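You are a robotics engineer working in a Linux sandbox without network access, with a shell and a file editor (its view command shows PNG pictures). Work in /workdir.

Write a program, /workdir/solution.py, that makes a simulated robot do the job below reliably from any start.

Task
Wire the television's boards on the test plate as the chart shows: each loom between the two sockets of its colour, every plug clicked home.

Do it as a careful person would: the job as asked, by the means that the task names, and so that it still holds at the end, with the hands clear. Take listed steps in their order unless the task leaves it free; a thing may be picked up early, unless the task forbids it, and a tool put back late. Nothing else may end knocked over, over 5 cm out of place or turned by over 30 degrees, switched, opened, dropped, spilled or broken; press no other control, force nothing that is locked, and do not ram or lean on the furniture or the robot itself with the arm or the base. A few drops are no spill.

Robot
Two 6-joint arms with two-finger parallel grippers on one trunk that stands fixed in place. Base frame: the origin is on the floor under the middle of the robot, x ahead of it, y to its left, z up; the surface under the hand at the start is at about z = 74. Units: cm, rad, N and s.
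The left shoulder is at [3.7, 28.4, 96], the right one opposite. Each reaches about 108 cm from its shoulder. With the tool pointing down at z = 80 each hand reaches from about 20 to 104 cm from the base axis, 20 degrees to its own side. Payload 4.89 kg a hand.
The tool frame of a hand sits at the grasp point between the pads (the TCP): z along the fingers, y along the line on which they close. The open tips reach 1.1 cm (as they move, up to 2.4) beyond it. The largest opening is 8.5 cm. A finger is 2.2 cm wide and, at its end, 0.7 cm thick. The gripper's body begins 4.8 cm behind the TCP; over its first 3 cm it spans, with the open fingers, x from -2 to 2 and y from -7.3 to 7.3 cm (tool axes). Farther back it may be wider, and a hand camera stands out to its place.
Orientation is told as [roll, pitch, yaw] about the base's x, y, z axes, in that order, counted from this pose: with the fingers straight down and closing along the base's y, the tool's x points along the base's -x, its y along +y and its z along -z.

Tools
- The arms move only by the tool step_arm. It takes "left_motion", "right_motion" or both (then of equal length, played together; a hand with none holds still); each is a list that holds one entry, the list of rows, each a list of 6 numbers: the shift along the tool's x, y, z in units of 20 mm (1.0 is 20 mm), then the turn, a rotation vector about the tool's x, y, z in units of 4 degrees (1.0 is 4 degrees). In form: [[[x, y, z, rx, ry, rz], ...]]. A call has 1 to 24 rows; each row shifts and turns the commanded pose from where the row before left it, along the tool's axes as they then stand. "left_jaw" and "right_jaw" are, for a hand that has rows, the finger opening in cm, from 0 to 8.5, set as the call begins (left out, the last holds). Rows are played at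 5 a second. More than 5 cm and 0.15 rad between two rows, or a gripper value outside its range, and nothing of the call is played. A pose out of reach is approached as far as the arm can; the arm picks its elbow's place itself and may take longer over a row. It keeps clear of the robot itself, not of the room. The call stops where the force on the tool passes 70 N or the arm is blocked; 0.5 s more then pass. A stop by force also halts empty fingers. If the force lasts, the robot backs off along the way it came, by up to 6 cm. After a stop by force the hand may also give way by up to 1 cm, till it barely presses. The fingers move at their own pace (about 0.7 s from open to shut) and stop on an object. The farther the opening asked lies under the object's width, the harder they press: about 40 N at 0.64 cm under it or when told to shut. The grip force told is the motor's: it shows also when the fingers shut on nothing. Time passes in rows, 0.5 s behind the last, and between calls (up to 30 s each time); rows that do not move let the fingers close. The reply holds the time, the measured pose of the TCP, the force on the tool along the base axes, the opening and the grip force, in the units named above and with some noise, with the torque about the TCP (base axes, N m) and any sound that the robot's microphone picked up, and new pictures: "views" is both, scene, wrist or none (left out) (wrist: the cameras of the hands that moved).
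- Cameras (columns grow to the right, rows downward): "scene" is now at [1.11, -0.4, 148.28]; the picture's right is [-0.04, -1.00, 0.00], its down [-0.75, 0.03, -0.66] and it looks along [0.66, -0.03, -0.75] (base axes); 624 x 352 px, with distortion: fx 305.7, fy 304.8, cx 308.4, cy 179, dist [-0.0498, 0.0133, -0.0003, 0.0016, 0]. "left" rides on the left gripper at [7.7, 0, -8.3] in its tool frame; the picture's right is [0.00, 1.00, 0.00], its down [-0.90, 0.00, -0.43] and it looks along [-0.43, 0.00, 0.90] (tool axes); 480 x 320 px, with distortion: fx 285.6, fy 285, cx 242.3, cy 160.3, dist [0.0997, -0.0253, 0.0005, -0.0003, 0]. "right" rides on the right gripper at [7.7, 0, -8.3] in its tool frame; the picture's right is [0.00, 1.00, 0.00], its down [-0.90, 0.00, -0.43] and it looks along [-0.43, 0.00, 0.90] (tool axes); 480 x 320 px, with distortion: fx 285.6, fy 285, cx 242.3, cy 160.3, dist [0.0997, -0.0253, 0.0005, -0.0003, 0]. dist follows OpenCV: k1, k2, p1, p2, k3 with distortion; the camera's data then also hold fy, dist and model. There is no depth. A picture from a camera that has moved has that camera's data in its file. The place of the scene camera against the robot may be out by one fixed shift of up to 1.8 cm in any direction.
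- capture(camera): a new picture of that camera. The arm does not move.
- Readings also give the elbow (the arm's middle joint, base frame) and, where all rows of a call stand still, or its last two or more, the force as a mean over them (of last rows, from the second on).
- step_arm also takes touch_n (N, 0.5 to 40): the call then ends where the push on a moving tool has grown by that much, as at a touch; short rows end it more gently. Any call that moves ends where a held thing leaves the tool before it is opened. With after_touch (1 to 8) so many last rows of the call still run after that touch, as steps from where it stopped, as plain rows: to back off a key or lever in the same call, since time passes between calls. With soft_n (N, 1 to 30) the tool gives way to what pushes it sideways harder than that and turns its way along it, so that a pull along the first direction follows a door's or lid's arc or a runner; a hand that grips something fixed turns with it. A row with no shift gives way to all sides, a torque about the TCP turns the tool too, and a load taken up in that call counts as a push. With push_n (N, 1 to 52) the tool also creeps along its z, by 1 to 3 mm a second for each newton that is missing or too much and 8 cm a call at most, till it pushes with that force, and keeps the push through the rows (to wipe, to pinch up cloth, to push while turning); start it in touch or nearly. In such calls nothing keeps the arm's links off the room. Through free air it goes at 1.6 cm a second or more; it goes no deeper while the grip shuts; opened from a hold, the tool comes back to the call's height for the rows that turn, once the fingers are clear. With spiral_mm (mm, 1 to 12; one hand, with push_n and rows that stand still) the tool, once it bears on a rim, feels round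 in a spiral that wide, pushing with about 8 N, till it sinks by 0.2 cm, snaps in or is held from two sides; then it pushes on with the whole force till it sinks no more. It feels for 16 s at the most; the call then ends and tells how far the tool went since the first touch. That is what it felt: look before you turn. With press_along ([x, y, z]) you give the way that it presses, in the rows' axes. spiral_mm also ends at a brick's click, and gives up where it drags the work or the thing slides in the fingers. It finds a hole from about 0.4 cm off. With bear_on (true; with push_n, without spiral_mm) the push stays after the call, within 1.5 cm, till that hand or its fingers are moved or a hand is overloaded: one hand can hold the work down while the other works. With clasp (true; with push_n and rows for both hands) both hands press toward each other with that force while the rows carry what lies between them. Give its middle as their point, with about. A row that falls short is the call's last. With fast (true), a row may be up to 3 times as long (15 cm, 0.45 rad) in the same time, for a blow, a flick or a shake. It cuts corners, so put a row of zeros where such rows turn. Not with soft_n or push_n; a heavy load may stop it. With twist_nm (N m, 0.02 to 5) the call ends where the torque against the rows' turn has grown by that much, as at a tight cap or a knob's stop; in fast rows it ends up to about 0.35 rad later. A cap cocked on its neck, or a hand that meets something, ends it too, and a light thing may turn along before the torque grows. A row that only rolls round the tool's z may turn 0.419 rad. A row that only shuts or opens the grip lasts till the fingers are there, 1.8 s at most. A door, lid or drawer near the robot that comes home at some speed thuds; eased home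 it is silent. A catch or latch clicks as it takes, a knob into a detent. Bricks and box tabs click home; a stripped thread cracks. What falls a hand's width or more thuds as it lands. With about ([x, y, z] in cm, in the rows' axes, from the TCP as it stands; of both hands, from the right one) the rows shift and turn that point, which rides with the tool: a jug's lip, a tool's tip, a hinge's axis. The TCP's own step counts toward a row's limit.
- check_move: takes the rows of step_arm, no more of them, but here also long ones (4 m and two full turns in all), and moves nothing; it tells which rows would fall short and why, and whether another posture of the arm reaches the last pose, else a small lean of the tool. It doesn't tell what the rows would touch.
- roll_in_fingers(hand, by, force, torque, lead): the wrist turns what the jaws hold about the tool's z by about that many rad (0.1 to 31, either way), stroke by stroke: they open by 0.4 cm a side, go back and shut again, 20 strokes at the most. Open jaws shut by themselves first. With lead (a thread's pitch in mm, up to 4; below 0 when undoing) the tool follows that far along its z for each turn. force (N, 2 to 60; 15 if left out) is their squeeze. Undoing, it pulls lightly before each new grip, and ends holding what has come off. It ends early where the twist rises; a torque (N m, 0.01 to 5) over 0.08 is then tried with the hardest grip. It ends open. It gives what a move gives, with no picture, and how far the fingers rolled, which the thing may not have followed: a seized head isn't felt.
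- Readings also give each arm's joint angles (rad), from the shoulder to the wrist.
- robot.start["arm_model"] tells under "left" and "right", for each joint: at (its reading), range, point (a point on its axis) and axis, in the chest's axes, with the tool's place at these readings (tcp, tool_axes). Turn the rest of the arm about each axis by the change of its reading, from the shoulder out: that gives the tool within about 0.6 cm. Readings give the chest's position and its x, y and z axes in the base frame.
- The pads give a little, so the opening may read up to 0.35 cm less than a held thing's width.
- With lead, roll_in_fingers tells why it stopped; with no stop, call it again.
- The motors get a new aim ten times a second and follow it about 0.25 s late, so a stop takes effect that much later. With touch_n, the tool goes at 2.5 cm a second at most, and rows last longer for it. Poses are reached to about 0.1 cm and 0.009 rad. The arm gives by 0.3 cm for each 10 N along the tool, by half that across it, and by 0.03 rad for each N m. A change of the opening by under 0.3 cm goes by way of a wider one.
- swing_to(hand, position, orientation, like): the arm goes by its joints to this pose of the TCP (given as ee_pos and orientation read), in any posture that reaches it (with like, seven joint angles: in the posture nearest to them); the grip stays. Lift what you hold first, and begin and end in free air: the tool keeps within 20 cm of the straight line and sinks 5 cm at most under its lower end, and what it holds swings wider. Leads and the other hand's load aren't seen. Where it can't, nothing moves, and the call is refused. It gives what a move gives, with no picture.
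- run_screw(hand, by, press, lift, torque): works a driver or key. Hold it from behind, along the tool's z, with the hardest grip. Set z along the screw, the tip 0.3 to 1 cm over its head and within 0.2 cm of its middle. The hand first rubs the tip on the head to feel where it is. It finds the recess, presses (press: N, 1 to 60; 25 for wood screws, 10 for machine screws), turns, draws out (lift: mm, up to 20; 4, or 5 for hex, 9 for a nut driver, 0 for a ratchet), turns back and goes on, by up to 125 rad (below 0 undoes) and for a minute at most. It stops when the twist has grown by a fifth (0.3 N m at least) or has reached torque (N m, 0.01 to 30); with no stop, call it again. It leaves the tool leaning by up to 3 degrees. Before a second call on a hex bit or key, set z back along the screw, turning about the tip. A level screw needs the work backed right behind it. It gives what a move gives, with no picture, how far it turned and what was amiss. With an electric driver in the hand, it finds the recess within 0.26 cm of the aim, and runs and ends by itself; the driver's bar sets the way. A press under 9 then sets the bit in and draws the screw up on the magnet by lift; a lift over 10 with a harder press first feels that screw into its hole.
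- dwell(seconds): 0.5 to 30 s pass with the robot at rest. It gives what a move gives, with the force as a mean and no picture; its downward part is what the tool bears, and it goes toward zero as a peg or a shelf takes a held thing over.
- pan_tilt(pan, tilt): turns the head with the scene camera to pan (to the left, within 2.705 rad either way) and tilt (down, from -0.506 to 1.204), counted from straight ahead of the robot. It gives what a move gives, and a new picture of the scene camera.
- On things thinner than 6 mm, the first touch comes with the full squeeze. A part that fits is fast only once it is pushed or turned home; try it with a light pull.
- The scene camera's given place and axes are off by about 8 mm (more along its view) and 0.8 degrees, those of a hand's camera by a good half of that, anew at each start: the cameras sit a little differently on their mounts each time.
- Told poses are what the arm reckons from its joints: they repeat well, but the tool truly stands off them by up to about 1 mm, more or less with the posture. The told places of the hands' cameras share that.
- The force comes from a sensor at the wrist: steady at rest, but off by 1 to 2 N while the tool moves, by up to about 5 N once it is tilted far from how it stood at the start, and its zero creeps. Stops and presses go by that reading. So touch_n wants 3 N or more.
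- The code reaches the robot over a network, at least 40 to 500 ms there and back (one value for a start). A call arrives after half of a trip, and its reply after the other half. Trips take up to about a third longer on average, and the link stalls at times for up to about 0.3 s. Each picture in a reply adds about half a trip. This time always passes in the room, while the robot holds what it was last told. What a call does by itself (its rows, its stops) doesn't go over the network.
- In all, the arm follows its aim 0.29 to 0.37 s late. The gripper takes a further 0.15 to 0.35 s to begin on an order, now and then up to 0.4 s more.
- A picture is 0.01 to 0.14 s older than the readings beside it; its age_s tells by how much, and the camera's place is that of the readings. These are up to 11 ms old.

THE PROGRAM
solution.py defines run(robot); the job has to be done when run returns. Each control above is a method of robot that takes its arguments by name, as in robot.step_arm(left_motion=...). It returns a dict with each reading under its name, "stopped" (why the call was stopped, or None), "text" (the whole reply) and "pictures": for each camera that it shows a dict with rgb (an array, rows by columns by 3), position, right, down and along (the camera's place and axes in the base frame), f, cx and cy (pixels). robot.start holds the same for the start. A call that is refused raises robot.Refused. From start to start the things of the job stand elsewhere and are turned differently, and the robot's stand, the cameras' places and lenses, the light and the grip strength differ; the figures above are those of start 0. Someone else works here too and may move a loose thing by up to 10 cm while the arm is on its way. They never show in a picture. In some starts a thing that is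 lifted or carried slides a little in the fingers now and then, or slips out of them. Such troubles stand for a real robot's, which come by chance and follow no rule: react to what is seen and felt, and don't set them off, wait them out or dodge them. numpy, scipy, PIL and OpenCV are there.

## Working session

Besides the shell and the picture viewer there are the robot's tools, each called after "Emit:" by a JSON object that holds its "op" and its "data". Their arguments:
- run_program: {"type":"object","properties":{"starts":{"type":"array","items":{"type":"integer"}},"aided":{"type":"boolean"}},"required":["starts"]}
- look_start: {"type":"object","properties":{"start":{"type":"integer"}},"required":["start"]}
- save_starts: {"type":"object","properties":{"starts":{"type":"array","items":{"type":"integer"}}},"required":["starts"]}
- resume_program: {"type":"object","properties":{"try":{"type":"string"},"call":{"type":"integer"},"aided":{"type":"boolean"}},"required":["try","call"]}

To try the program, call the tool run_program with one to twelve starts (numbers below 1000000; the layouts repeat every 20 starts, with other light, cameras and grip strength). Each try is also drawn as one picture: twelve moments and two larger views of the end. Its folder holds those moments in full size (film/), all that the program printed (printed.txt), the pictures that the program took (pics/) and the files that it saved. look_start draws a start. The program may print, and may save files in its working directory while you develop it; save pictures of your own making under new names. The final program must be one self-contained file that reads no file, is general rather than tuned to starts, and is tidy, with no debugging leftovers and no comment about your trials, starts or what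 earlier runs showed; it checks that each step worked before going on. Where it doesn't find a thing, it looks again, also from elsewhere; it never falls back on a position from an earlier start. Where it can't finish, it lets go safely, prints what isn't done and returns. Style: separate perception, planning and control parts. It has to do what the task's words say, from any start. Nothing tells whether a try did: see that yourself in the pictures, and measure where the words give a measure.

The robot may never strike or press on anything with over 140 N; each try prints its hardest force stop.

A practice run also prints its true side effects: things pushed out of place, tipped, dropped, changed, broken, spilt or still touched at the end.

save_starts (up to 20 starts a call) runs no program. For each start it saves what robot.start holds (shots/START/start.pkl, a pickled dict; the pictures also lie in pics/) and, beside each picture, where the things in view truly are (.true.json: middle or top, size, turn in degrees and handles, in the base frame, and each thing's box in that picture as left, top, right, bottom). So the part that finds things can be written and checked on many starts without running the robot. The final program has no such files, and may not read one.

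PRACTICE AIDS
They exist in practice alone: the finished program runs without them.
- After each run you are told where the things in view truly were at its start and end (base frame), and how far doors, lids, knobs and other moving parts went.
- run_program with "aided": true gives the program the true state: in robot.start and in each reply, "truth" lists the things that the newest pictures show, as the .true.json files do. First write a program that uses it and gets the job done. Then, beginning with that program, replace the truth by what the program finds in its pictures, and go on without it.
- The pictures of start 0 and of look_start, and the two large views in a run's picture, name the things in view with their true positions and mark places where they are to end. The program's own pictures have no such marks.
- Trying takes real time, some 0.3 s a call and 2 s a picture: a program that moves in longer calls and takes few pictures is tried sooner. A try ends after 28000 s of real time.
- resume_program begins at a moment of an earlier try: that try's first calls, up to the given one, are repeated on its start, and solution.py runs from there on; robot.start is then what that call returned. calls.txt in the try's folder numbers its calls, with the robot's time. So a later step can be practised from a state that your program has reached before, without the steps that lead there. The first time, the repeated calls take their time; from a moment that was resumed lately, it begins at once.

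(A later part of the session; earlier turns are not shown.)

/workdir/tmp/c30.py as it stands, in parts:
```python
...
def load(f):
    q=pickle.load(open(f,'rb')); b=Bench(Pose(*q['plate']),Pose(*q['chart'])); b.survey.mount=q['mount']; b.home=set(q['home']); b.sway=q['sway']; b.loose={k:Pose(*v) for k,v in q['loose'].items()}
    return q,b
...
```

Emit:
{"op": "run_program", "data": {"starts": [38,64,66,68,82,99,167,177,178,200,5200,31407], "aided": false}}

```text
start 38: the program ran to its end; ended at 719 s after 347 calls; force stops 0; side effects: none; picture: runs/087_start38/film.png
truly, at the start (base frame, cm): red loom middle [57.3, 38.0, 74.3]; red plug middle [53.5, 30.3, 74.5], turned 65.0 degrees; red plug middle [57.2, 29.8, 74.5], turned -58.0 degrees; yellow loom middle [67.6, 36.1, 74.3]; yellow plug middle [69.6, 28.2, 74.5], turned -79.0 degrees; yellow plug middle [74.0, 29.7, 74.5], turned 129.0 degrees; blue loom middle [70.5, -32.4, 74.4]; blue plug middle [70.1, -23.9, 74.6], turned 76.0 degrees; blue plug middle [73.0, -24.5, 74.5], turned 76.0 degrees; green loom middle [64.8, -28.6, 74.5]; green plug middle [58.0, -22.9, 74.5], turned 54.0 degrees; green plug middle [62.1, -20.8, 74.5], turned 34.0 degrees; orange loom middle [84.1, -26.7, 74.3]; orange plug middle [78.0, -20.7, 74.5], turned 41.0 degrees; orange plug middle [81.9, -18.4, 74.5], turned -86.0 degrees; wiring chart middle [94.7, 6.8, 87.3], turned -90.0 degrees
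truly, at the end (base frame, cm): red loom middle [61.3, 7.3, 85.4]; red plug middle [61.0, 12.0, 77.2], turned -179.0 degrees; red plug middle [61.0, 3.5, 77.2], turned -179.0 degrees; yellow loom middle [73.2, 16.7, 84.5]; yellow plug middle [69.7, 12.0, 77.2], turned -179.0 degrees; yellow plug middle [77.9, 18.0, 77.2], turned -180.0 degrees; blue loom middle [69.2, 3.0, 84.5]; blue plug middle [73.5, 3.5, 77.3], turned 180.0 degrees; blue plug middle [66.0, -1.5, 77.2], turned -180.0 degrees; green loom middle [68.0, -7.2, 84.6]; green plug middle [61.0, -6.5, 77.3], turned 179.0 degrees; green plug middle [74.0, -5.0, 77.3], turned 179.0 degrees; orange loom middle [68.5, -13.6, 84.8]; orange plug middle [63.5, -11.8, 77.2], turned 179.0 degrees; orange plug middle [73.0, -12.0, 77.3], turned 179.0 degrees
All five looms are wired.

start 64: the program ran to its end; ended at 528 s after 260 calls; force stops 0; side effects: none; picture: runs/087_start64/film.png
truly, at the start (base frame, cm): red loom middle [50.8, 38.1, 74.3]; red plug middle [50.4, 29.5, 74.5], turned -63.0 degrees; red plug middle [54.9, 30.5, 74.5], turned -126.0 degrees; yellow loom middle [68.3, 35.6, 74.3]; yellow plug middle [67.2, 27.1, 74.5], turned 66.0 degrees; yellow plug middle [71.7, 27.7, 74.5], turned 114.0 degrees; blue loom middle [63.1, -30.2, 74.3]; blue plug middle [60.8, -21.9, 74.5], turned 83.0 degrees; blue plug middle [65.4, -22.0, 74.5], turned 102.0 degrees; green loom middle [45.6, -27.0, 74.3]; green plug middle [44.3, -18.5, 74.5], turned -79.0 degrees; green plug middle [48.9, -19.1, 74.5], turned -111.0 degrees; orange loom middle [72.3, -29.9, 74.3]; orange plug middle [71.0, -21.4, 74.5], turned 5.0 degrees; orange plug middle [75.6, -22.0, 74.5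], turned -122.0 degrees; screen cloth middle [75.9, 57.8, 75.3], its own corners [[64.1, 47.4, 74.1], [85.2, 47.4, 74.1], [86.9, 67.1, 74.4], [65.1, 67.6, 74.2]], 43% lying open
truly, at the end (base frame, cm): red loom middle [56.5, 7.2, 85.3]; red plug middle [56.0, 12.0, 77.3], turned -179.0 degrees; red plug middle [56.0, 3.5, 77.3], turned 179.0 degrees; yellow loom middle [68.2, 16.6, 84.6]; yellow plug middle [64.7, 12.0, 77.3], turned -179.0 degrees; yellow plug middle [72.9, 18.0, 77.2], turned 180.0 degrees; blue loom middle [64.3, 3.1, 84.4]; blue plug middle [68.5, 3.5, 77.2], turned 179.0 degrees; blue plug middle [61.1, -1.5, 77.3], turned -180.0 degrees; green loom middle [62.9, -7.3, 84.6]; green plug middle [56.0, -6.5, 77.3], turned -180.0 degrees; green plug middle [69.0, -5.0, 77.3], turned 179.0 degrees; orange loom middle [63.3, -13.6, 84.9]; orange plug middle [58.5, -11.8, 77.2], turned 180.0 degrees; orange plug middle [67.9, -12.0, 77.3], turned -180.0 degrees; screen cloth middle [75.9, 57.8, 75.3], its own corners [[64.1, 47.4, 74.1], [85.2, 47.4, 74.1], [86.9, 67.1, 74.4], [65.1, 67.6, 74.2]], 43% lying open
All five looms are wired.

start 66: the program ran to its end; ended at 564 s after 293 calls; force stops 0; side effects: none; picture: runs/087_start66/film.png
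truly, at the start (base frame, cm): red loom middle [53.0, 30.4, 74.3]; red plug middle [51.0, 22.0, 74.5], turned -74.0 degrees; red plug middle [55.6, 22.2, 74.5], turned -136.0 degrees; yellow loom middle [77.3, 32.1, 74.3]; yellow plug middle [72.4, 25.0, 74.5], turned 39.0 degrees; yellow plug middle [76.8, 23.5, 74.5], turned 87.0 degrees; blue loom middle [66.6, -31.9, 74.3]; blue plug middle [64.4, -23.6, 74.5], turned 82.0 degrees; blue plug middle [69.0, -23.6, 74.5], turned 101.0 degrees; green loom middle [49.0, -25.6, 74.3]; green plug middle [48.6, -17.0, 74.5], turned -85.0 degrees; green plug middle [53.1, -18.0, 74.5], turned -117.0 degrees; orange loom middle [83.0, -34.5, 74.3]; orange plug middle [80.5, -26.3, 74.5], turned 12.0 degrees; orange plug middle [85.2, -26.2, 74.5], turned -115.0 degrees
truly, at the end (base frame, cm): red loom middle [61.3, 2.3, 85.4]; red plug middle [61.0, 7.0, 77.3], turned -179.0 degrees; red plug middle [61.0, -1.5, 77.2], turned -179.0 degrees; yellow loom middle [73.3, 11.5, 84.6]; yellow plug middle [69.7, 7.0, 77.2], turned -179.0 degrees; yellow plug middle [77.9, 13.0, 77.2], turned 180.0 degrees; blue loom middle [69.2, -1.9, 84.4]; blue plug middle [73.5, -1.5, 77.2], turned -180.0 degrees; blue plug middle [66.0, -6.5, 77.3], turned -179.0 degrees; green loom middle [67.8, -12.3, 84.6]; green plug middle [61.0, -11.5, 77.2], turned -178.0 degrees; green plug middle [74.0, -10.0, 77.3], turned 179.0 degrees; orange loom middle [68.5, -18.6, 84.8]; orange plug middle [63.5, -16.8, 77.2], turned -179.0 degrees; orange plug middle [73.0, -17.0, 77.2], turned 180.0 degrees
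All five looms are wired.

start 68: the program ran to its end; ended at 548 s after 309 calls; force stops 0; side effects: none; picture: runs/087_start68/film.png
truly, at the start (base frame, cm): red loom middle [41.2, 37.2, 74.3]; red plug middle [42.2, 28.6, 74.5], turned -53.0 degrees; red plug middle [46.5, 30.4, 74.5], turned -116.0 degrees; yellow loom middle [68.8, 37.4, 74.3]; yellow plug middle [63.3, 30.8, 74.5], turned 34.0 degrees; yellow plug middle [67.5, 28.9, 74.5], turned 82.0 degrees; blue loom middle [57.3, -29.9, 74.3]; blue plug middle [57.1, -21.3, 74.5], turned 69.0 degrees; blue plug middle [61.5, -22.5, 74.5], turned 88.0 degrees; green loom middle [34.6, -22.2, 74.3]; green plug middle [36.5, -13.8, 74.5], turned -99.0 degrees; green plug middle [40.5, -16.0, 74.5], turned -131.0 degrees; orange loom middle [70.9, -28.4, 74.3]; orange plug middle [66.5, -21.0, 74.5], turned 27.0 degrees; orange plug middle [70.9, -19.8, 74.5], turned -100.0 degrees; wiring chart middle [85.1, 14.2, 87.3], turned -96.0 degrees
truly, at the end (base frame, cm): red loom middle [51.3, 7.2, 85.4]; red plug middle [51.0, 12.0, 77.3], turned -179.0 degrees; red plug middle [51.0, 3.5, 77.2], turned -179.0 degrees; yellow loom middle [63.3, 16.4, 84.6]; yellow plug middle [59.7, 12.0, 77.2], turned 179.0 degrees; yellow plug middle [67.9, 18.0, 77.3], turned -179.0 degrees; blue loom middle [59.2, 3.0, 84.5]; blue plug middle [63.5, 3.5, 77.3], turned 179.0 degrees; blue plug middle [56.0, -1.5, 77.3], turned -179.0 degrees; green loom middle [57.9, -7.3, 84.6]; green plug middle [51.0, -6.5, 77.2], turned 179.0 degrees; green plug middle [64.0, -5.0, 77.2], turned 179.0 degrees; orange loom middle [58.5, -13.6, 84.9]; orange plug middle [53.5, -11.8, 77.2],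 turned -180.0 degrees; orange plug middle [63.0, -12.0, 77.3], turned 179.0 degrees; screen cloth middle [70.9, 57.8, 75.3], its own corners [[59.1, 47.4, 74.1], [80.2, 47.4, 74.1], [81.9, 67.1, 74.4], [60.1, 67.6, 74.2]], 43% lying open
All five looms are wired.

start 82: the program ran to its end; ended at 626 s after 310 calls; force stops 0; side effects: none; picture: runs/087_start82/film.png
truly, at the start (base frame, cm): red loom middle [53.5, 41.5, 74.3]; red plug middle [55.5, 33.1, 74.5], turned -47.0 degrees; red plug middle [59.5, 35.4, 74.5], turned -109.0 degrees; yellow loom middle [77.6, 41.1, 74.3]; yellow plug middle [73.3, 33.7, 74.5], turned 44.0 degrees; yellow plug middle [77.8, 32.6, 74.5], turned 92.0 degrees; blue loom middle [72.9, -21.6, 74.3]; blue plug middle [71.1, -13.2, 74.5], turned 80.0 degrees; blue plug middle [75.7, -13.4, 74.5], turned 99.0 degrees; green loom middle [52.3, -18.6, 74.3]; green plug middle [51.9, -10.0, 74.5], turned -85.0 degrees; green plug middle [56.4, -11.1, 74.5], turned -117.0 degrees; orange loom middle [85.2, -26.0, 74.3]; orange plug middle [81.7, -18.1, 74.5], turned 20.0 degrees; orange plug middle [86.3, -17.5, 74.5], turned -107.0 degrees
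truly, at the end (base frame, cm): red loom middle [66.4, 12.3, 85.3]; red plug middle [66.0, 17.0, 77.3], turned -179.0 degrees; red plug middle [66.0, 8.5, 77.2], turned 180.0 degrees; yellow loom middle [78.3, 21.5, 84.6]; yellow plug middle [74.7, 17.0, 77.3], turned -179.0 degrees; yellow plug middle [82.9, 23.0, 77.3], turned -180.0 degrees; blue loom middle [74.1, 8.3, 84.3]; blue plug middle [78.5, 8.5, 77.2], turned 180.0 degrees; blue plug middle [71.0, 3.5, 77.3], turned -180.0 degrees; green loom middle [72.9, -2.3, 84.6]; green plug middle [66.0, -1.5, 77.2], turned 178.0 degrees; green plug middle [79.0, 0.0, 77.3], turned 178.0 degrees; orange loom middle [73.6, -8.6, 84.8]; orange plug middle [68.5, -6.8, 77.2], turned -179.0 degrees; orange plug middle [78.0, -7.0, 77.2], turned -180.0 degrees
blue: the plug has slipped out of the fingers
All five looms are wired.

start 99: the program ran to its end; ended at 572 s after 295 calls; force stops 0; side effects: none; picture: runs/087_start99/film.png
truly, at the start (base frame, cm): red loom middle [58.8, 42.5, 74.3]; red plug middle [53.1, 36.1, 74.5], turned -102.0 degrees; red plug middle [57.2, 34.1, 74.5], turned -165.0 degrees; yellow loom middle [72.0, 44.7, 74.3]; yellow plug middle [66.2, 38.4, 74.5], turned 32.0 degrees; yellow plug middle [70.3, 36.3, 74.5], turned 80.0 degrees; blue loom middle [64.9, -25.0, 74.3]; blue plug middle [63.0, -16.6, 74.5], turned 81.0 degrees; blue plug middle [67.6, -16.9, 74.5], turned 99.0 degrees; green loom middle [52.9, -22.1, 74.3]; green plug middle [47.5, -15.5, 74.5], turned -47.0 degrees; green plug middle [51.7, -13.6, 74.5], turned -79.0 degrees; orange loom middle [86.8, -18.7, 74.3]; orange plug middle [82.2, -11.5, 74.5], turned 28.0 degrees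; orange plug middle [86.6, -10.2, 74.5], turned -99.0 degrees; wiring chart middle [87.9, 17.4, 87.3], turned -93.0 degrees
truly, at the end (base frame, cm): red loom middle [56.2, 12.3, 85.4]; red plug middle [56.0, 17.0, 77.2], turned -180.0 degrees; red plug middle [56.0, 8.5, 77.3], turned 179.0 degrees; yellow loom middle [68.3, 21.5, 84.6]; yellow plug middle [64.7, 17.0, 77.2], turned -180.0 degrees; yellow plug middle [72.9, 23.0, 77.3], turned -180.0 degrees; blue loom middle [64.3, 8.0, 84.5]; blue plug middle [68.5, 8.5, 77.2], turned 179.0 degrees; blue plug middle [61.0, 3.5, 77.2], turned -179.0 degrees; green loom middle [62.7, -2.1, 84.7]; green plug middle [56.0, -1.5, 77.2], turned -180.0 degrees; green plug middle [68.9, 0.0, 77.3], turned 179.0 degrees; orange loom middle [63.6, -8.6, 84.9]; orange plug middle [58.5, -6.8, 77.2], turned 179.0 degrees; orange plug middle [68.0, -7.0, 77.2], turned -180.0 degrees; screen cloth middle [75.9, 62.8, 75.3], its own corners [[64.1, 52.4, 74.1], [85.2, 52.4, 74.1], [86.9, 72.1, 74.4], [65.1, 72.6, 74.2]], 43% lying open
All five looms are wired.

start 167: the program ran to its end; ended at 682 s after 354 calls; force stops 0; side effects: none; picture: runs/087_start167/film.png
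truly, at the start (base frame, cm): red loom middle [62.4, 31.9, 74.3]; red plug middle [61.9, 23.4, 74.5], turned -63.0 degrees; red plug middle [66.4, 24.4, 74.5], turned -126.0 degrees; yellow loom middle [80.8, 31.2, 74.3]; yellow plug middle [76.4, 23.9, 74.5], turned 43.0 degrees; yellow plug middle [80.8, 22.6, 74.5], turned 91.0 degrees; blue loom middle [80.0, -35.5, 74.3]; blue plug middle [75.3, -28.4, 74.5], turned 102.0 degrees; blue plug middle [79.6, -26.9, 74.5], turned 120.0 degrees; green loom middle [63.5, -21.9, 74.3]; green plug middle [57.5, -15.8, 74.5], turned -43.0 degrees; green plug middle [61.5, -13.6, 74.5], turned -75.0 degrees; orange loom middle [91.9, -33.6, 74.3]; orange plug middle [92.6, -25.0, 74.5], turned -9.0 degrees; orange plug middle [96.9, -26.6, 74.5], turned -136.0 degrees
truly, at the end (base frame, cm): red loom middle [71.2, 2.3, 85.4]; red plug middle [71.0, 7.0, 77.3], turned -179.0 degrees; red plug middle [71.0, -1.5, 77.2], turned 180.0 degrees; yellow loom middle [83.4, 11.5, 84.6]; yellow plug middle [79.7, 7.0, 77.2], turned -179.0 degrees; yellow plug middle [87.9, 13.0, 77.2], turned -179.0 degrees; blue loom middle [79.2, -2.2, 84.6]; blue plug middle [83.5, -1.5, 77.3], turned 180.0 degrees; blue plug middle [76.0, -6.5, 77.2], turned -179.0 degrees; green loom middle [77.9, -12.2, 84.6]; green plug middle [71.0, -11.5, 77.2], turned -179.0 degrees; green plug middle [84.0, -10.0, 77.2], turned 180.0 degrees; orange loom middle [78.4, -18.5, 84.9]; orange plug middle [73.5, -16.8, 77.3], turned -179.0 degrees; orange plug middle [83.0, -17.0, 77.3], turned 179.0 degrees
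green: the right arm was stopped: what it held has slipped
All five looms are wired.

start 177: the program ran to its end; ended at 509 s after 260 calls; force stops 0; side effects: none; picture: runs/087_start177/film.png
truly, at the start (base frame, cm): red loom middle [56.6, 38.7, 74.3]; red plug middle [55.2, 30.2, 74.5], turned -70.0 degrees; red plug middle [59.8, 30.7, 74.5], turned -133.0 degrees; yellow loom middle [81.0, 42.9, 74.3]; yellow plug middle [76.2, 35.8, 74.5], turned 40.0 degrees; yellow plug middle [80.6, 34.4, 74.5], turned 87.0 degrees; blue loom middle [76.8, -24.0, 74.3]; blue plug middle [72.6, -16.5, 74.5], turned 97.0 degrees; blue plug middle [77.0, -15.4, 74.5], turned 116.0 degrees; green loom middle [59.9, -21.0, 74.3]; green plug middle [53.1, -15.7, 74.5], turned -35.0 degrees; green plug middle [56.8, -13.0, 74.5], turned -67.0 degrees; orange loom middle [89.8, -26.2, 74.3]; orange plug middle [86.3, -18.4, 74.5], turned 20.0 degrees; orange plug middle [90.8, -17.7, 74.5], turned -107.0 degrees
truly, at the end (base frame, cm): red loom middle [66.6, 12.3, 85.3]; red plug middle [66.0, 17.0, 77.2], turned -179.0 degrees; red plug middle [66.0, 8.5, 77.3], turned 180.0 degrees; yellow loom middle [78.2, 21.5, 84.6]; yellow plug middle [74.7, 17.0, 77.2], turned -180.0 degrees; yellow plug middle [82.9, 23.0, 77.3], turned -179.0 degrees; blue loom middle [74.2, 8.0, 84.5]; blue plug middle [78.5, 8.5, 77.2], turned 180.0 degrees; blue plug middle [71.0, 3.5, 77.3], turned -179.0 degrees; green loom middle [72.9, -2.1, 84.7]; green plug middle [66.0, -1.5, 77.3], turned 179.0 degrees; green plug middle [79.0, 0.0, 77.3], turned 179.0 degrees; orange loom middle [73.6, -8.5, 84.9]; orange plug middle [68.5, -6.8, 77.2], turned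 -179.0 degrees; orange plug middle [78.0, -7.0, 77.2], turned -180.0 degrees
All five looms are wired.

start 178: the program ran to its end; ended at 648 s after 332 calls; force stops 0; side effects: none; picture: runs/087_start178/film.png
truly, at the start (base frame, cm): red loom middle [57.3, 38.0, 74.3]; red plug middle [53.5, 30.3, 74.5], turned 65.0 degrees; red plug middle [57.2, 29.8, 74.5], turned -58.0 degrees; yellow loom middle [67.6, 36.1, 74.3]; yellow plug middle [69.6, 28.2, 74.5], turned -79.0 degrees; yellow plug middle [74.0, 29.7, 74.5], turned 129.0 degrees; blue loom middle [70.5, -32.4, 74.4]; blue plug middle [70.1, -23.9, 74.6], turned 76.0 degrees; blue plug middle [73.0, -24.5, 74.5], turned 76.0 degrees; green loom middle [64.8, -28.6, 74.5]; green plug middle [58.0, -22.9, 74.5], turned 54.0 degrees; green plug middle [62.1, -20.8, 74.5], turned 34.0 degrees; orange loom middle [84.1, -26.7, 74.3]; orange plug middle [78.0, -20.7, 74.5], turned 41.0 degrees; orange plug middle [81.9, -18.4, 74.5], turned -86.0 degrees; screen cloth middle [80.9, 57.8, 75.3], its own corners [[69.1, 47.4, 74.1], [90.2, 47.4, 74.1], [91.9, 67.1, 74.4], [70.1, 67.6, 74.2]], 43% lying open
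truly, at the end (base frame, cm): red loom middle [61.0, 7.2, 85.4]; red plug middle [60.9, 12.0, 77.3], turned -179.0 degrees; red plug middle [61.0, 3.5, 77.2], turned 179.0 degrees; yellow loom middle [73.3, 16.6, 84.6]; yellow plug middle [69.7, 12.0, 77.2], turned -179.0 degrees; yellow plug middle [77.9, 18.0, 77.2], turned -180.0 degrees; blue loom middle [69.2, 3.1, 84.4]; blue plug middle [73.5, 3.5, 77.3], turned 180.0 degrees; blue plug middle [66.0, -1.5, 77.3], turned -180.0 degrees; green loom middle [67.8, -7.1, 84.7]; green plug middle [61.0, -6.5, 77.2], turned 179.0 degrees; green plug middle [74.0, -5.0, 77.3], turned 179.0 degrees; orange loom middle [68.6, -13.6, 84.8]; orange plug middle [63.5, -11.8, 77.3], turned -180.0 degrees; orange plug middle [73.0, -12.0, 77.3], turned 178.0 degrees
All five looms are wired.

start 200: the program ran to its end; ended at 642 s after 299 calls; force stops 0; side effects: none; picture: runs/087_start200/film.png
truly, at the start (base frame, cm): red loom middle [61.7, 23.3, 74.3]; red plug middle [61.9, 14.7, 74.5], turned -59.0 degrees; red plug middle [66.3, 16.0, 74.5], turned -121.0 degrees; yellow loom middle [75.0, 21.7, 74.3]; yellow plug middle [74.2, 13.1, 74.5], turned 69.0 degrees; yellow plug middle [78.7, 13.9, 74.5], turned 116.0 degrees; blue loom middle [70.9, -42.6, 74.3]; blue plug middle [68.6, -34.3, 74.5], turned 84.0 degrees; blue plug middle [73.2, -34.3, 74.5], turned 102.0 degrees; green loom middle [60.2, -30.0, 75.0]; green plug middle [53.9, -24.5, 74.5], turned 149.0 degrees; green plug middle [57.7, -21.9, 74.5], turned 164.0 degrees; orange loom middle [86.3, -47.6, 74.3]; orange plug middle [82.0, -40.2, 74.5], turned 26.0 degrees; orange plug middle [86.4, -39.0, 74.5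], turned -101.0 degrees; wiring chart middle [101.7, -21.3, 87.3], turned -91.0 degrees
truly, at the end (base frame, cm): red loom middle [66.2, -7.8, 85.3]; red plug middle [66.0, -3.0, 77.3], turned -180.0 degrees; red plug middle [66.0, -11.5, 77.2], turned -179.0 degrees; yellow loom middle [78.1, 1.5, 84.6]; yellow plug middle [74.7, -3.0, 77.3], turned -178.0 degrees; yellow plug middle [82.8, 3.0, 77.3], turned 179.0 degrees; blue loom middle [74.2, -12.0, 84.5]; blue plug middle [78.5, -11.5, 77.2], turned 180.0 degrees; blue plug middle [71.0, -16.5, 77.2], turned -179.0 degrees; green loom middle [72.5, -21.5, 84.7]; green plug middle [66.0, -21.5, 77.3], turned 180.0 degrees; green plug middle [79.0, -20.0, 77.3], turned 180.0 degrees; orange loom middle [73.6, -28.6, 84.8]; orange plug middle [68.5, -26.8, 77.2], turned -180.0 degrees; orange plug middle [78.0, -27.0, 77.3], turned 179.0 degrees
All five looms are wired.

start 5200: the program ran to its end; ended at 1344 s after 3560 calls; force stops 1, the hardest at 300 N; side effects: none; picture: runs/087_start5200/film.png
truly, at the start (base frame, cm): red loom middle [61.7, 23.3, 74.3]; red plug middle [61.9, 14.7, 74.5], turned -59.0 degrees; red plug middle [66.3, 16.0, 74.5], turned -121.0 degrees; yellow loom middle [75.0, 21.7, 74.3]; yellow plug middle [74.2, 13.1, 74.5], turned 69.0 degrees; yellow plug middle [78.7, 13.9, 74.5], turned 116.0 degrees; blue loom middle [70.9, -42.6, 74.3]; blue plug middle [68.6, -34.3, 74.5], turned 84.0 degrees; blue plug middle [73.2, -34.3, 74.5], turned 102.0 degrees; green loom middle [60.2, -30.0, 75.0]; green plug middle [53.9, -24.5, 74.5], turned 149.0 degrees; green plug middle [57.7, -21.9, 74.5], turned 164.0 degrees; orange loom middle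 [86.3, -47.6, 74.3]; orange plug middle [82.0, -40.2, 74.5], turned 26.0 degrees; orange plug middle [86.4, -39.0, 74.5], turned -101.0 degrees; screen cloth middle [85.9, 42.8, 75.3], its own corners [[74.1, 32.4, 74.1], [95.2, 32.4, 74.1], [96.9, 52.1, 74.4], [75.1, 52.6, 74.2]], 43% lying open
truly, at the end (base frame, cm): red loom middle [66.0, -7.5, 85.4]; red plug middle [66.0, -3.0, 77.2], turned -179.0 degrees; red plug middle [66.0, -11.5, 77.4], turned 180.0 degrees; yellow loom middle [78.2, 1.6, 84.6]; yellow plug middle [74.7, -3.0, 77.3], turned -179.0 degrees; yellow plug middle [82.9, 3.0, 77.3], turned -180.0 degrees; blue loom middle [74.1, -11.9, 84.4]; blue plug middle [78.5, -11.5, 77.2], turned 179.0 degrees; blue plug middle [71.0, -16.5, 77.3], turned -179.0 degrees; green loom middle [72.9, -22.0, 84.6]; green plug middle [66.1, -21.6, 77.4], turned -180.0 degrees; green plug middle [79.0, -20.0, 77.3], turned 179.0 degrees; orange loom middle [73.5, -28.6, 84.8]; orange plug middle [68.5, -26.8, 77.2], turned 180.0 degrees; orange plug middle [78.0, -27.0, 77.3], turned 179.0 degrees
s no longer where it was
green: a plug is nowhere to be seen
green: a plug is nowhere to be seen
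green: a plug is nowhere to be seen
green: a plug is nowhere to be seen
green: a plug is nowhere to be seen
green: a plug is nowhere to be seen
green: a plug is nowhere to be seen
green: a plug is nowhere to be seen
green: a plug is nowhere to be seen
green: a plug is nowhere to be seen
green: a plug is nowhere to be seen
green: a plug is nowhere to be seen
green: a plug is nowhere to be seen
green: a plug is nowhere to be seen
green: a plug is nowhere to be seen
green: a plug is nowhere to be seen
green: a plug is nowhere to be seen
green: a plug is nowhere to be seen
green: a plug is nowhere to be seen
green: a plug is nowhere to be seen
green: a plug is nowhere to be seen
green: a plug is nowhere to be seen
green: a plug is nowhere to be seen
green: a plug is nowhere to be seen
green: a plug is nowhere to be seen
green: a plug is nowhere to be seen
green: a plug is nowhere to be seen
green: a plug is nowhere to be seen
green: a plug is nowhere to be seen
green: a plug is nowhere to be seen
green: a plug is nowhere to be seen
green: a plug is nowhere to be seen
green: a plug is nowhere to be seen
green: a plug is nowhere to be seen
green: a plug is nowhere to be seen
green: a plug is nowhere to be seen
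green: a plug is nowhere to be seen
green: a plug is nowhere to be seen
green: a plug is nowhere to be seen
green: a plug is nowhere to be seen
green: a plug is nowhere to be seen
green: a plug is nowhere to be seen
green: a plug is nowhere to be seen
green: a plug is nowhere to be seen
green: a plug is nowhere to be seen
green: a plug is nowhere to be seen
green: a plug is nowhere to be seen
green: a plug is nowhere to be seen
green: a plug is nowhere to be seen
green: a plug is nowhere to be seen
green: a plug is nowhere to be seen
green: a plug is nowhere to be seen
green: a plug is nowhere to be seen
green: a plug is nowhere to be seen
green: a plug is nowhere to be seen
green: a plug is nowhere to be seen
green: a plug is nowhere to be seen
green: a plug is nowhere to be seen
green: a plug is nowhere to be seen
green: a plug is nowhere to be seen
green: a plug is nowhere to be seen
green: a plug is nowhere to be seen
green: a plug is nowhere to be seen
green: a plug is nowhere to be seen
green: a plug is nowhere to be seen
green: a plug is nowhere to be seen
green: a plug is nowhere to be seen
green: a plug is nowhere to be seen
Not done, the looms: green

start 31407: the program ran to its end; ended at 569 s after 298 calls; force stops 0; side effects: none; picture: runs/087_start31407/film.png
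truly, at the start (base frame, cm): red loom middle [62.4, 31.9, 74.3]; red plug middle [61.9, 23.4, 74.5], turned -63.0 degrees; red plug middle [66.4, 24.4, 74.5], turned -126.0 degrees; yellow loom middle [80.8, 31.2, 74.3]; yellow plug middle [76.4, 23.9, 74.5], turned 43.0 degrees; yellow plug middle [80.8, 22.6, 74.5], turned 91.0 degrees; blue loom middle [80.0, -35.5, 74.3]; blue plug middle [75.3, -28.4, 74.5], turned 102.0 degrees; blue plug middle [79.6, -26.9, 74.5], turned 120.0 degrees; green loom middle [63.5, -21.9, 74.3]; green plug middle [57.5, -15.8, 74.5], turned -43.0 degrees; green plug middle [61.5, -13.6, 74.5], turned -75.0 degrees; orange loom middle [91.9, -33.6, 74.3]; orange plug middle [92.6, -25.0, 74.5], turned -9.0 degrees; orange plug middle [96.9, -26.6, 74.5], turned -136.0 degrees
truly, at the end (base frame, cm): red loom middle [71.5, 2.3, 85.3]; red plug middle [71.0, 7.0, 77.2], turned -179.0 degrees; red plug middle [71.0, -1.5, 77.2], turned -179.0 degrees; yellow loom middle [83.3, 11.5, 84.6]; yellow plug middle [79.7, 7.0, 77.3], turned -178.0 degrees; yellow plug middle [87.9, 13.0, 77.2], turned 180.0 degrees; blue loom middle [79.3, -2.1, 84.5]; blue plug middle [83.5, -1.5, 77.2], turned 179.0 degrees; blue plug middle [76.0, -6.5, 77.2], turned 180.0 degrees; green loom middle [77.9, -12.2, 84.6]; green plug middle [71.0, -11.5, 77.3], turned 179.0 degrees; green plug middle [84.0, -10.0, 77.2], turned 179.0 degrees; orange loom middle [78.5, -18.5, 84.9]; orange plug middle [73.5, -16.8, 77.2], turned 179.0 degrees; orange plug middle [83.0, -17.0, 77.3], turned 179.0 degrees
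All five looms are wired.
```

```bash
cd /workdir && uniq -c runs/087_start5200/printed.txt | head -30; wc -l runs/087_start5200/calls.txt; awk '{ $1=""; $2=""; print }' runs/087_start5200/calls.txt | sort | uniq -c | sort -rn | head; sed -n 255,420p runs/087_start5200/calls.txt | cut -c1-150 | paste - - - ; ls runs/087_start5200/pics | wc -l; ls runs/087_start5200/film
```

```text
      1 red: the left arm was stopped: what it held has slipped
      1 red: the fingers shut to 0.33 cm on a width of 2.40 cm
      1 green: the plug lies where neither it nor its lead can be taken
      1 green: the second plug is no longer where it was
     68 green: a plug is nowhere to be seen
      1 Not done, the looms: green
3560 runs/087_start5200/calls.txt
   3269   s check_move
    219   s step_arm
     71   s capture
      1   s pan_tilt
255 520.1 s step_arm	256 520.2 s capture	257 520.9 s check_move
258 521.0 s check_move	259 523.1 s step_arm	260 524.9 s step_arm
261 527.3 s step_arm	262 532.5 s step_arm	263 538.1 s step_arm
264 542.3 s step_arm	265 547.1 s step_arm	266 548.5 s step_arm
267 548.6 s capture	268 550.4 s step_arm	269 557.2 s step_arm
270 559.6 s step_arm	271 562.1 s step_arm	272 562.3 s check_move
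273 564.5 s step_arm	274 564.7 s capture	275 564.9 s check_move
276 568.0 s step_arm	277 568.3 s capture	278 570.3 s check_move
279 572.4 s step_arm	280 572.5 s capture	281 573.1 s check_move
282 575.1 s step_arm	283 577.1 s step_arm	284 579.7 s step_arm
285 582.0 s step_arm	286 584.4 s step_arm	287 586.9 s step_arm
288 587.2 s check_move	289 589.4 s step_arm	290 589.5 s capture
291 589.8 s check_move	292 592.8 s step_arm	293 593.0 s capture
294 595.2 s check_move	295 599.6 s step_arm	296 599.8 s capture
297 600.4 s check_move	298 602.4 s step_arm	299 604.4 s step_arm
300 607.0 s step_arm	301 609.4 s step_arm	302 611.3 s step_arm
303 613.1 s step_arm	304 613.3 s check_move	305 616.8 s step_arm
306 616.9 s capture	307 617.2 s check_move	308 620.2 s step_arm
309 620.4 s capture	310 622.7 s check_move	311 625.5 s step_arm
312 625.7 s capture	313 626.5 s check_move	314 628.5 s step_arm
315 630.5 s step_arm	316 632.9 s step_arm	317 637.5 s step_arm
318 638.9 s step_arm	319 639.1 s capture	320 640.8 s step_arm
321 644.6 s step_arm	322 647.0 s step_arm	323 649.5 s step_arm
324 649.7 s check_move	325 652.1 s step_arm	326 652.3 s capture
327 652.5 s check_move	328 654.9 s step_arm	329 655.1 s capture
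330 656.5 s step_arm	331 661.8 s step_arm	332 662.0 s check_move
333 666.2 s step_arm	334 666.4 s capture	335 666.6 s check_move
336 669.0 s step_arm	337 669.2 s capture	338 669.6 s check_move
339 672.4 s step_arm	340 672.5 s capture	341 672.8 s check_move
342 675.8 s step_arm	343 676.0 s capture	344 678.7 s check_move
345 681.4 s step_arm	346 681.5 s capture	347 700.4 s check_move
348 704.9 s step_arm	349 705.0 s capture	350 705.3 s check_move
351 708.3 s step_arm	352 708.5 s capture	353 711.2 s check_move
354 713.5 s step_arm	355 713.6 s capture	356 722.2 s check_move
357 727.9 s step_arm	358 729.3 s step_arm	359 729.5 s capture
360 731.8 s step_arm	361 734.3 s step_arm	362 736.1 s step_arm
363 737.3 s step_arm	364 737.6 s check_move	365 737.8 s check_move
366 737.9 s check_move	367 738.1 s check_move	368 738.3 s check_move
369 738.5 s check_move	370 738.7 s check_move	371 738.9 s check_move
372 739.1 s check_move	373 739.2 s check_move	374 739.4 s check_move
375 739.6 s check_move	376 739.8 s check_move	377 740.0 s check_move
378 740.2 s check_move	379 740.3 s check_move	380 740.5 s check_move
381 740.7 s check_move	382 740.9 s check_move	383 741.1 s check_move
384 741.3 s check_move	385 741.5 s check_move	386 741.6 s check_move
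387 741.8 s check_move	388 742.0 s check_move	389 742.1 s check_move
390 742.4 s check_move	391 742.5 s check_move	392 742.7 s check_move
393 742.9 s check_move	394 743.1 s check_move	395 743.3 s check_move
396 743.5 s check_move	397 743.7 s check_move	398 743.9 s check_move
399 744.0 s check_move	400 744.2 s check_move	401 744.4 s check_move
402 744.6 s check_move	403 744.8 s check_move	404 744.9 s check_move
405 745.1 s check_move	406 745.3 s check_move	407 745.5 s check_move
408 745.7 s check_move	409 745.9 s check_move	410 746.1 s check_move
411 746.3 s check_move	412 746.5 s check_move	413 746.6 s check_move
414 746.8 s check_move	415 747.0 s check_move	416 747.2 s check_move
417 747.4 s check_move	418 747.6 s check_move	419 747.7 s check_move
420 747.9 s check_move		
150
00_0s.png
01_49s.png
02_92s.png
03_148s.png
04_214s.png
05_339s.png
06_465s.png
07_679s.png
08_800s.png
09_983s.png
10_1147s.png
11_1344s.png
```

View /workdir/runs/087_start5200/film.png

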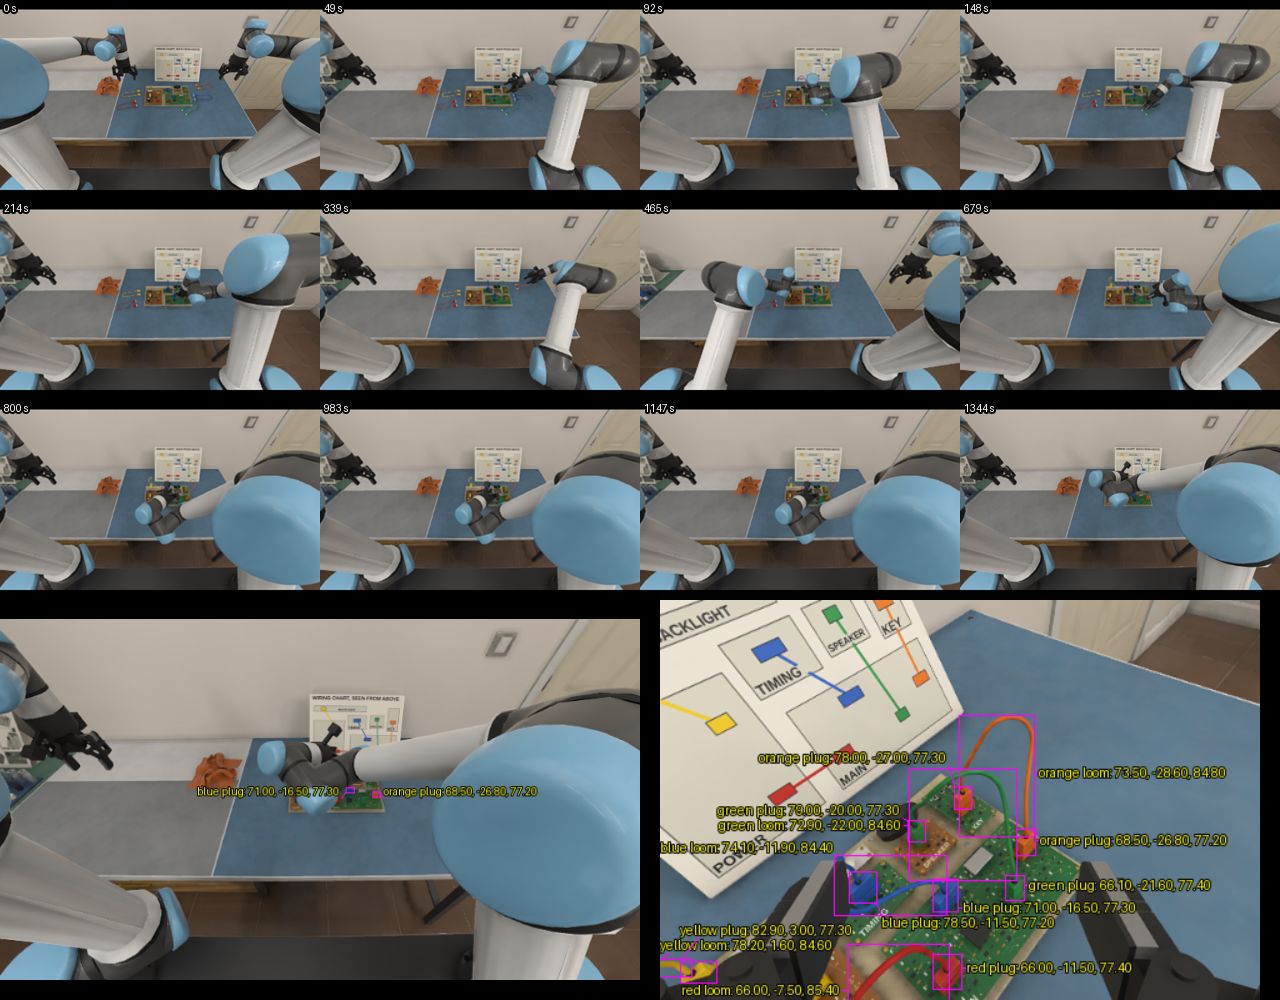

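```bash
cd /workdir && sed -n '/^# CONTROL/,/^# THE JOB/p' solution.py; sed -n '/def set_down_anew/,/def attempt/p' solution.py
```

```text
# CONTROL
# =============================================================================================

class Trouble(Exception):
    """A step did not work."""


class OutOfReach(Trouble):
    """The arm has gone as far as it can."""


def rows_from(start, poses):
    """The rows of step_arm that lead from `start` through the poses."""
    steps = (a.inverse() @ b for a, b in zip([start] + poses, poses))
    return [[float(v) for v in (*step.p / 2, *np.degrees(rotvec_of(step.R)) / 4)] for step in steps]


class Arm:
    """One arm.  It keeps its commanded pose and, to be able to go back, the trail of earlier ones."""

    def __init__(self, robot, hand, readings):
        self.robot, self.hand, self.readings = robot, hand, readings
        self.side = 1 if hand == "left" else -1
        self.aim, self.jaw, self.trail = self.pose, WIDE_OPEN, []
        self.heard, self.held_width = [], None

    @property
    def pose(self):
        spin = Rotation.from_euler("xyz", self.readings[self.hand + "_orientation"]).as_matrix()
        return Pose(np.array(self.readings[self.hand + "_ee_pos"], float), spin @ TOOL_DOWN)

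    @property
    def opening(self):
        return self.readings[self.hand + "_grip_width"]

    @property
    def winding(self):
        """How far the tool is rolled about its z from the middle of the wrist's range."""
        return -self.side * self.readings[self.hand + "_joint angles"][-1]

    def reaches(self, poses):
        """Whether the arm can go through these poses, in straight lines from where it is."""
        try:
            reply = self.robot.check_move(**{self.hand + "_motion": [rows_from(self.aim, list(poses))]})
        except self.robot.Refused:
            return False
        return "short" not in reply["text"]

    def play(self, poses, jaw=None, rest=0, **feel):
        """Play poses, one a row, then `rest` still rows.  Returns why it stopped early, or None.

        Rows are relative, so their errors add up: a hand at rest takes its measured pose as its aim.
        """
        poses = list(poses)
        poses += [poses[-1] if poses else self.aim] * rest
        for first in range(0, len(poses), 24):
            part = poses[first:first + 24]
            order = {self.hand + "_motion": [rows_from(self.aim, part)], **feel}
            if jaw is not None:
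                order[self.hand + "_jaw"] = self.jaw = float(jaw)
                self.held_width = None
            try:
                reply = self.robot.step_arm(**order)
            except self.robot.Refused as refusal:
                raise Trouble(f"the {self.hand} arm refused a move: {refusal}")
            self.readings.update(reply)
            self.heard += [line for line in reply["text"].splitlines() if "heard" in line]
            stopped = reply["stopped"] or ("out of reach" if "out of reach" in reply["text"] else None)
            if self.held_width and self.opening < self.held_width - 0.2:
                self.held_width, stopped = None, "what it held has slipped"
            self.aim = self.pose if stopped else part[-1]
            if stopped:
                return stopped
        if rest:
            self.aim = self.pose
        return None

    def go(self, waypoints, step=3.0, angle=0.12, **options):
        """Straight from waypoint to waypoint; anything that stops the arm is Trouble."""
        poses = [self.aim]
        for waypoint in waypoints:
            poses += between(poses[-1], waypoint, step, angle)
        stopped = self.play(poses[1:], **options)
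        if stopped:
            self.trail += poses[:1 + min(range(len(poses)), key=lambda k: sum(poses[k].gap(self.aim)))]
            raise (OutOfReach if stopped == "out of reach" else Trouble)(f"the {self.hand} arm was stopped: {stopped}")
        self.trail += poses[:-1]

    def go_towards(self, waypoints, **options):
        """As near to each waypoint in turn as the arm reaches."""
        for waypoint in waypoints:
            with contextlib.suppress(OutOfReach):
                self.go([waypoint], **options)

    def retrace(self, higher):
        """Back along the trail, so much higher, leaving out stretches that are out of reach."""
        trail = [pose.shifted(higher * Z) for pose in reversed(self.trail)]
        for first in range(0, len(trail), 6):
            with contextlib.suppress(OutOfReach):
                self.go(trail[first:first + 6], step=2.0)
        self.trail = []

    def creep_to(self, goal):
        """Slowly to a pose, or till the tool touches something.  Returns whether it touched."""
        return bool(self.play(between(self.aim, goal, 0.3), touch_n=6))

    def set_jaw(self, jaw):
        self.play([], jaw=jaw, rest=6)

    def grip(self, width):
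        """Shut the fingers on a thing of this width; from here on a slip stops the arm."""
        self.set_jaw(0)
        self.trail = []
        if not -0.25 < self.opening - width < (0.12 if width > 1 else 0.4):
            raise Trouble(f"the fingers shut to {self.opening:.2f} cm on a width of {width:.2f} cm")
        self.held_width = self.opening

    def press_down(self, spiral_mm):
        """Feel for the hole under the held thing and press it in.  Returns whether it clicked."""
        before = len(self.heard)
        self.play([], rest=5, push_n=22, spiral_mm=spiral_mm, press_along=[float(v) for v in self.aim.R.T @ -Z])
        return any("snap" in sound or "click" in sound for sound in self.heard[before:])

    def picture(self):
        return self.robot.capture(camera=self.hand)["pictures"][self.hand]


# =============================================================================================
# THE JOB
    def set_down_anew(self, colour, views, plug, seated, seat):
        """Stand up or lay aside a second plug that cannot be taken; by preference where it has not been put before."""
        room, tried = self.bench.room(colour), self.tried.setdefault(colour, [])
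        stand = stand_pose(room, colour, seated, choose_stand(room, colour, seated, seat))
        moves = [*standing_moves(plug, seated, stand), *itertools.islice(lying_moves(room, colour, plug, seated), 12)]
        moves = [replace(move, cost=move.cost + sum(math.dist(move.goal.p, p) < 1.5 for p in tried)) for move in moves]
        own_lead = [lead_between(seated, plug)[:15]]
        own_lead += [lead_between(seated, stand, sway * X)[:24] for sway in (-4, 0, 4)]
        moved = self.shift_plug(colour, views, room.plus(arches=own_lead), moves)
        if not moved:
            raise Trouble("the plug lies where neither it nor its lead can be taken")
        self.bench.loose[colour] = moved
        tried.append(moved.p)

    def second_plug(self, colour):
        """Fetch a loom's loose plug and click it into the empty socket."""
        bench, model, arm = self.bench, self.models[colour], self.worker[colour]
        k = bench.empty(colour)[0]
        seat, seated = bench.seat(colour, k), bench.seat(colour, 1 - k)
        plug, views = self.look_closely(arm, colour, bench.loose[colour].p)
        if not plug:
            centres = [(seated.p + bench.loose[colour].p) / 2] + [seated.p + 14 * way for way in (-X, Y, -Y, X)]
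            bench.loose[colour], = self.search(arm, colour, centres, 1)
            return
        bench.loose[colour] = plug
        plan = self.plan_second(colour, plug, seat)
        if plan:
            arm, pose, grasp, _ = plan
            views.append(self.view_from(arm, backed(pose @ grasp.hold), LOOKING_JAW))
            plug, score = model.refine(views if len(views) == 3 else model.clearest(views, plug), plug, NEAR_SPREAD)
            if score < FAIR_FIT or model.shown(views[-1], plug) < NO_FIT:
                bench.misses.append(pose @ grasp.hold)
                raise Trouble("the second plug is no longer where it was")
            plan = self.plan_second(colour, plug, seat)
        if not plan:
            self.set_down_anew(colour, views, plug, seated, seat)
            return
        arm, plug, grasp, route = plan
        self.close_on(arm, plug, grasp)
        in_mouth = np.all(abs(seat.local(plug.p)) < [0.3, 0.3, 0.6])
        if not (in_mouth and self.press_home(arm, colour, k, grasp.hold.inverse(), 2)):
            arm.go(route, step=1.2, angle=0.08)
            self.plug_in(arm, colour, k, grasp)
        self.withdraw(arm, grasp.jaw)

    # ----- the order of the work ------------------------------------------------------------

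    def let_go(self):
        """Put back what is held, higher up if it now hangs by its lead, and draw the hand away."""
        for arm in self.arms.values():
            with contextlib.suppress(Trouble):
                if arm.jaw == 0 and arm.opening > 0.2:
                    arm.retrace(0 if arm.held_width else 3.5)
            with contextlib.suppress(Trouble):
                if arm.jaw == 0 or arm.aim.p[2] < TABLE_Z + 8:
                    self.withdraw(arm, arm.jaw or min(max(arm.opening + 1.0, 2.0), WIDE_OPEN))

    def attempt(self, step, *details):
```

```bash
cd /workdir && ls runs/087_start5200/pics | tail -50 | tr '\n' ' '; echo; tail -12 runs/087_start5200/calls.txt; grep -v check_move runs/087_start5200/calls.txt | tail -12; python3 - <<'E'
import json,glob,numpy as np
from scipy.spatial.transform import Rotation as R
fs=sorted(glob.glob('runs/087_start5200/pics/*.json'))
print(open(fs[-1]).read()[:800])
for f in fs[-20:]:
    d=json.load(open(f))
    r,dn,a=map(np.array,(d['right'],d['down'],d['along']))
    y=r; x=-0.9*dn-0.43*a; z=-0.43*dn+0.9*a
    p=np.array(d['position'])-7.7*x+8.3*z
    print(f[-16:],p.round(1),'z',z.round(2),'y',y.round(2),'x',x.round(2))
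E
```

```text
286_left.json 286_left.png 294_left.json 294_left.png 299_left.json 299_left.png 311_left.json 311_left.png 318_left.json 318_left.png 321_left.json 321_left.png 324_left.json 324_left.png 335_left.json 335_left.png 338_left.json 338_left.png 341_left.json 341_left.png 352_left.json 352_left.png 355_left.json 355_left.png 358_left.json 358_left.png 365_left.json 365_left.png 373_left.json 373_left.png 376_left.json 376_left.png 381_right.json 381_right.png 384_right.json 384_right.png 387_right.json 387_right.png 390_right.json 390_right.png 394_right.json 394_right.png 397_right.json 397_right.png 400_right.json 400_right.png 403_right.json 403_right.png 408_right.json 408_right.png 
3549 1338.5 s check_move
3550 1338.7 s check_move
3551 1338.9 s check_move
3552 1339.1 s check_move
3553 1339.3 s check_move
3554 1339.4 s check_move
3555 1339.6 s check_move
3556 1339.8 s check_move
3557 1340.0 s check_move
3558 1340.2 s check_move
3559 1340.3 s check_move
3560 1343.2 s step_arm
351 708.3 s step_arm
352 708.5 s capture
354 713.5 s step_arm
355 713.6 s capture
357 727.9 s step_arm
358 729.3 s step_arm
359 729.5 s capture
360 731.8 s step_arm
361 734.3 s step_arm
362 736.1 s step_arm
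363 737.3 s step_arm
3560 1343.2 s step_arm
{"position": [55.55, -11.84, 90.73], "right": [-0.4986, -0.851, 0.1646], "down": [-0.6575, 0.2477, -0.7115], "along": [0.5648, -0.4629, -0.6831], "f": 285.6, "cx": 242.3, "cy": 160.3, "fy": 285.0, "dist": [0.0997, -0.0253, 0.0005, -0.0003, 0], "model": "radial", "age_s": 0.04}
cs/321_left.json [ 58.8 -16.   87.7] z [ 0.43  0.24 -0.87] y [-0.5   0.86 -0.  ] x [-0.75 -0.44 -0.49]
cs/324_left.json [ 63.  -12.5  86.5] z [ 0.4   0.03 -0.92] y [-0.14  0.99 -0.03] x [-0.9  -0.14 -0.39]
cs/335_left.json [59.9 -8.  87.6] z [ 0.43 -0.25 -0.86] y [ 0.49  0.87 -0.  ] x [-0.75  0.43 -0.5 ]
cs/338_left.json [ 59.9 -16.3  87.5] z [ 0.43  0.25 -0.86] y [-0.5   0.87  0.01] x [-0.75 -0.43 -0.5 ]
cs/341_left.json [ 67.  -12.8  85.5] z [-0.24 -0.14 -0.96] y [-0.53  0.85  0.  ] x [-0.81 -0.51  0.28]
cs/352_left.json [57.9 -9.9 86.1] z [ 0.43 -0.25 -0.86] y [0.5  0.87 0.  ] x [-0.75  0.43 -0.5 ]
cs/355_left.json [ 57.9 -18.2  86. ] z [ 0.43  0.25 -0.87] y [-0.5   0.87  0.  ] x [-0.75 -0.43 -0.5 ]
cs/358_left.json [ 63.4 -14.3  84.2] z [-0.29  0.07 -0.95] y [-0.14  0.98  0.11] x [-0.94 -0.16  0.28]
cs/365_left.json [ 63.8 -11.5  81.3] z [ 0.67  0.   -0.74] y [-0.01  1.    0.  ] x [-0.74 -0.   -0.67]
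cs/373_left.json [63.5  0.7 96.5] z [ 0.19 -0.07 -0.98] y [0.34 0.94 0.  ] x [-0.92  0.33 -0.21]
cs/376_left.json [63.4 -6.7 96.5] z [ 0.19  0.07 -0.98] y [-0.34  0.94  0.  ] x [-0.92 -0.33 -0.2 ]
s/381_right.json [ 63.5 -15.2  96.6] z [ 0.19 -0.07 -0.98] y [ 0.34  0.94 -0.  ] x [-0.92  0.33 -0.21]
s/384_right.json [ 63.3 -22.7  96.6] z [ 0.19  0.07 -0.98] y [-0.34  0.94  0.  ] x [-0.92 -0.33 -0.21]
s/387_right.json [ 59.  -17.3  87.6] z [ 0.43 -0.24 -0.87] y [0.49 0.87 0.  ] x [-0.75  0.43 -0.5 ]
s/390_right.json [ 58.9 -25.5  87.7] z [ 0.44  0.24 -0.86] y [-0.5   0.87 -0.  ] x [-0.75 -0.43 -0.5 ]
s/394_right.json [ 63.9 -29.4  87.5] z [ 0.13  0.48 -0.86] y [-0.97  0.25  0.  ] x [-0.22 -0.84 -0.5 ]
s/397_right.json [ 60.7 -17.   86.5] z [ 0.43 -0.25 -0.86] y [ 0.5   0.87 -0.  ] x [-0.75  0.43 -0.5 ]
s/400_right.json [ 60.6 -25.2  86.5] z [ 0.43  0.25 -0.86] y [-0.5   0.87 -0.  ] x [-0.75 -0.43 -0.5 ]
s/403_right.json [ 59.6 -21.1  86.5] z [ 0.5   0.   -0.86] y [-0.01  1.    0.  ] x [-0.86 -0.01 -0.5 ]
s/408_right.json [ 59.4 -16.   81. ] z [ 0.79 -0.52 -0.31] y [-0.5  -0.85  0.16] x [ 0.35 -0.02  0.93]
```

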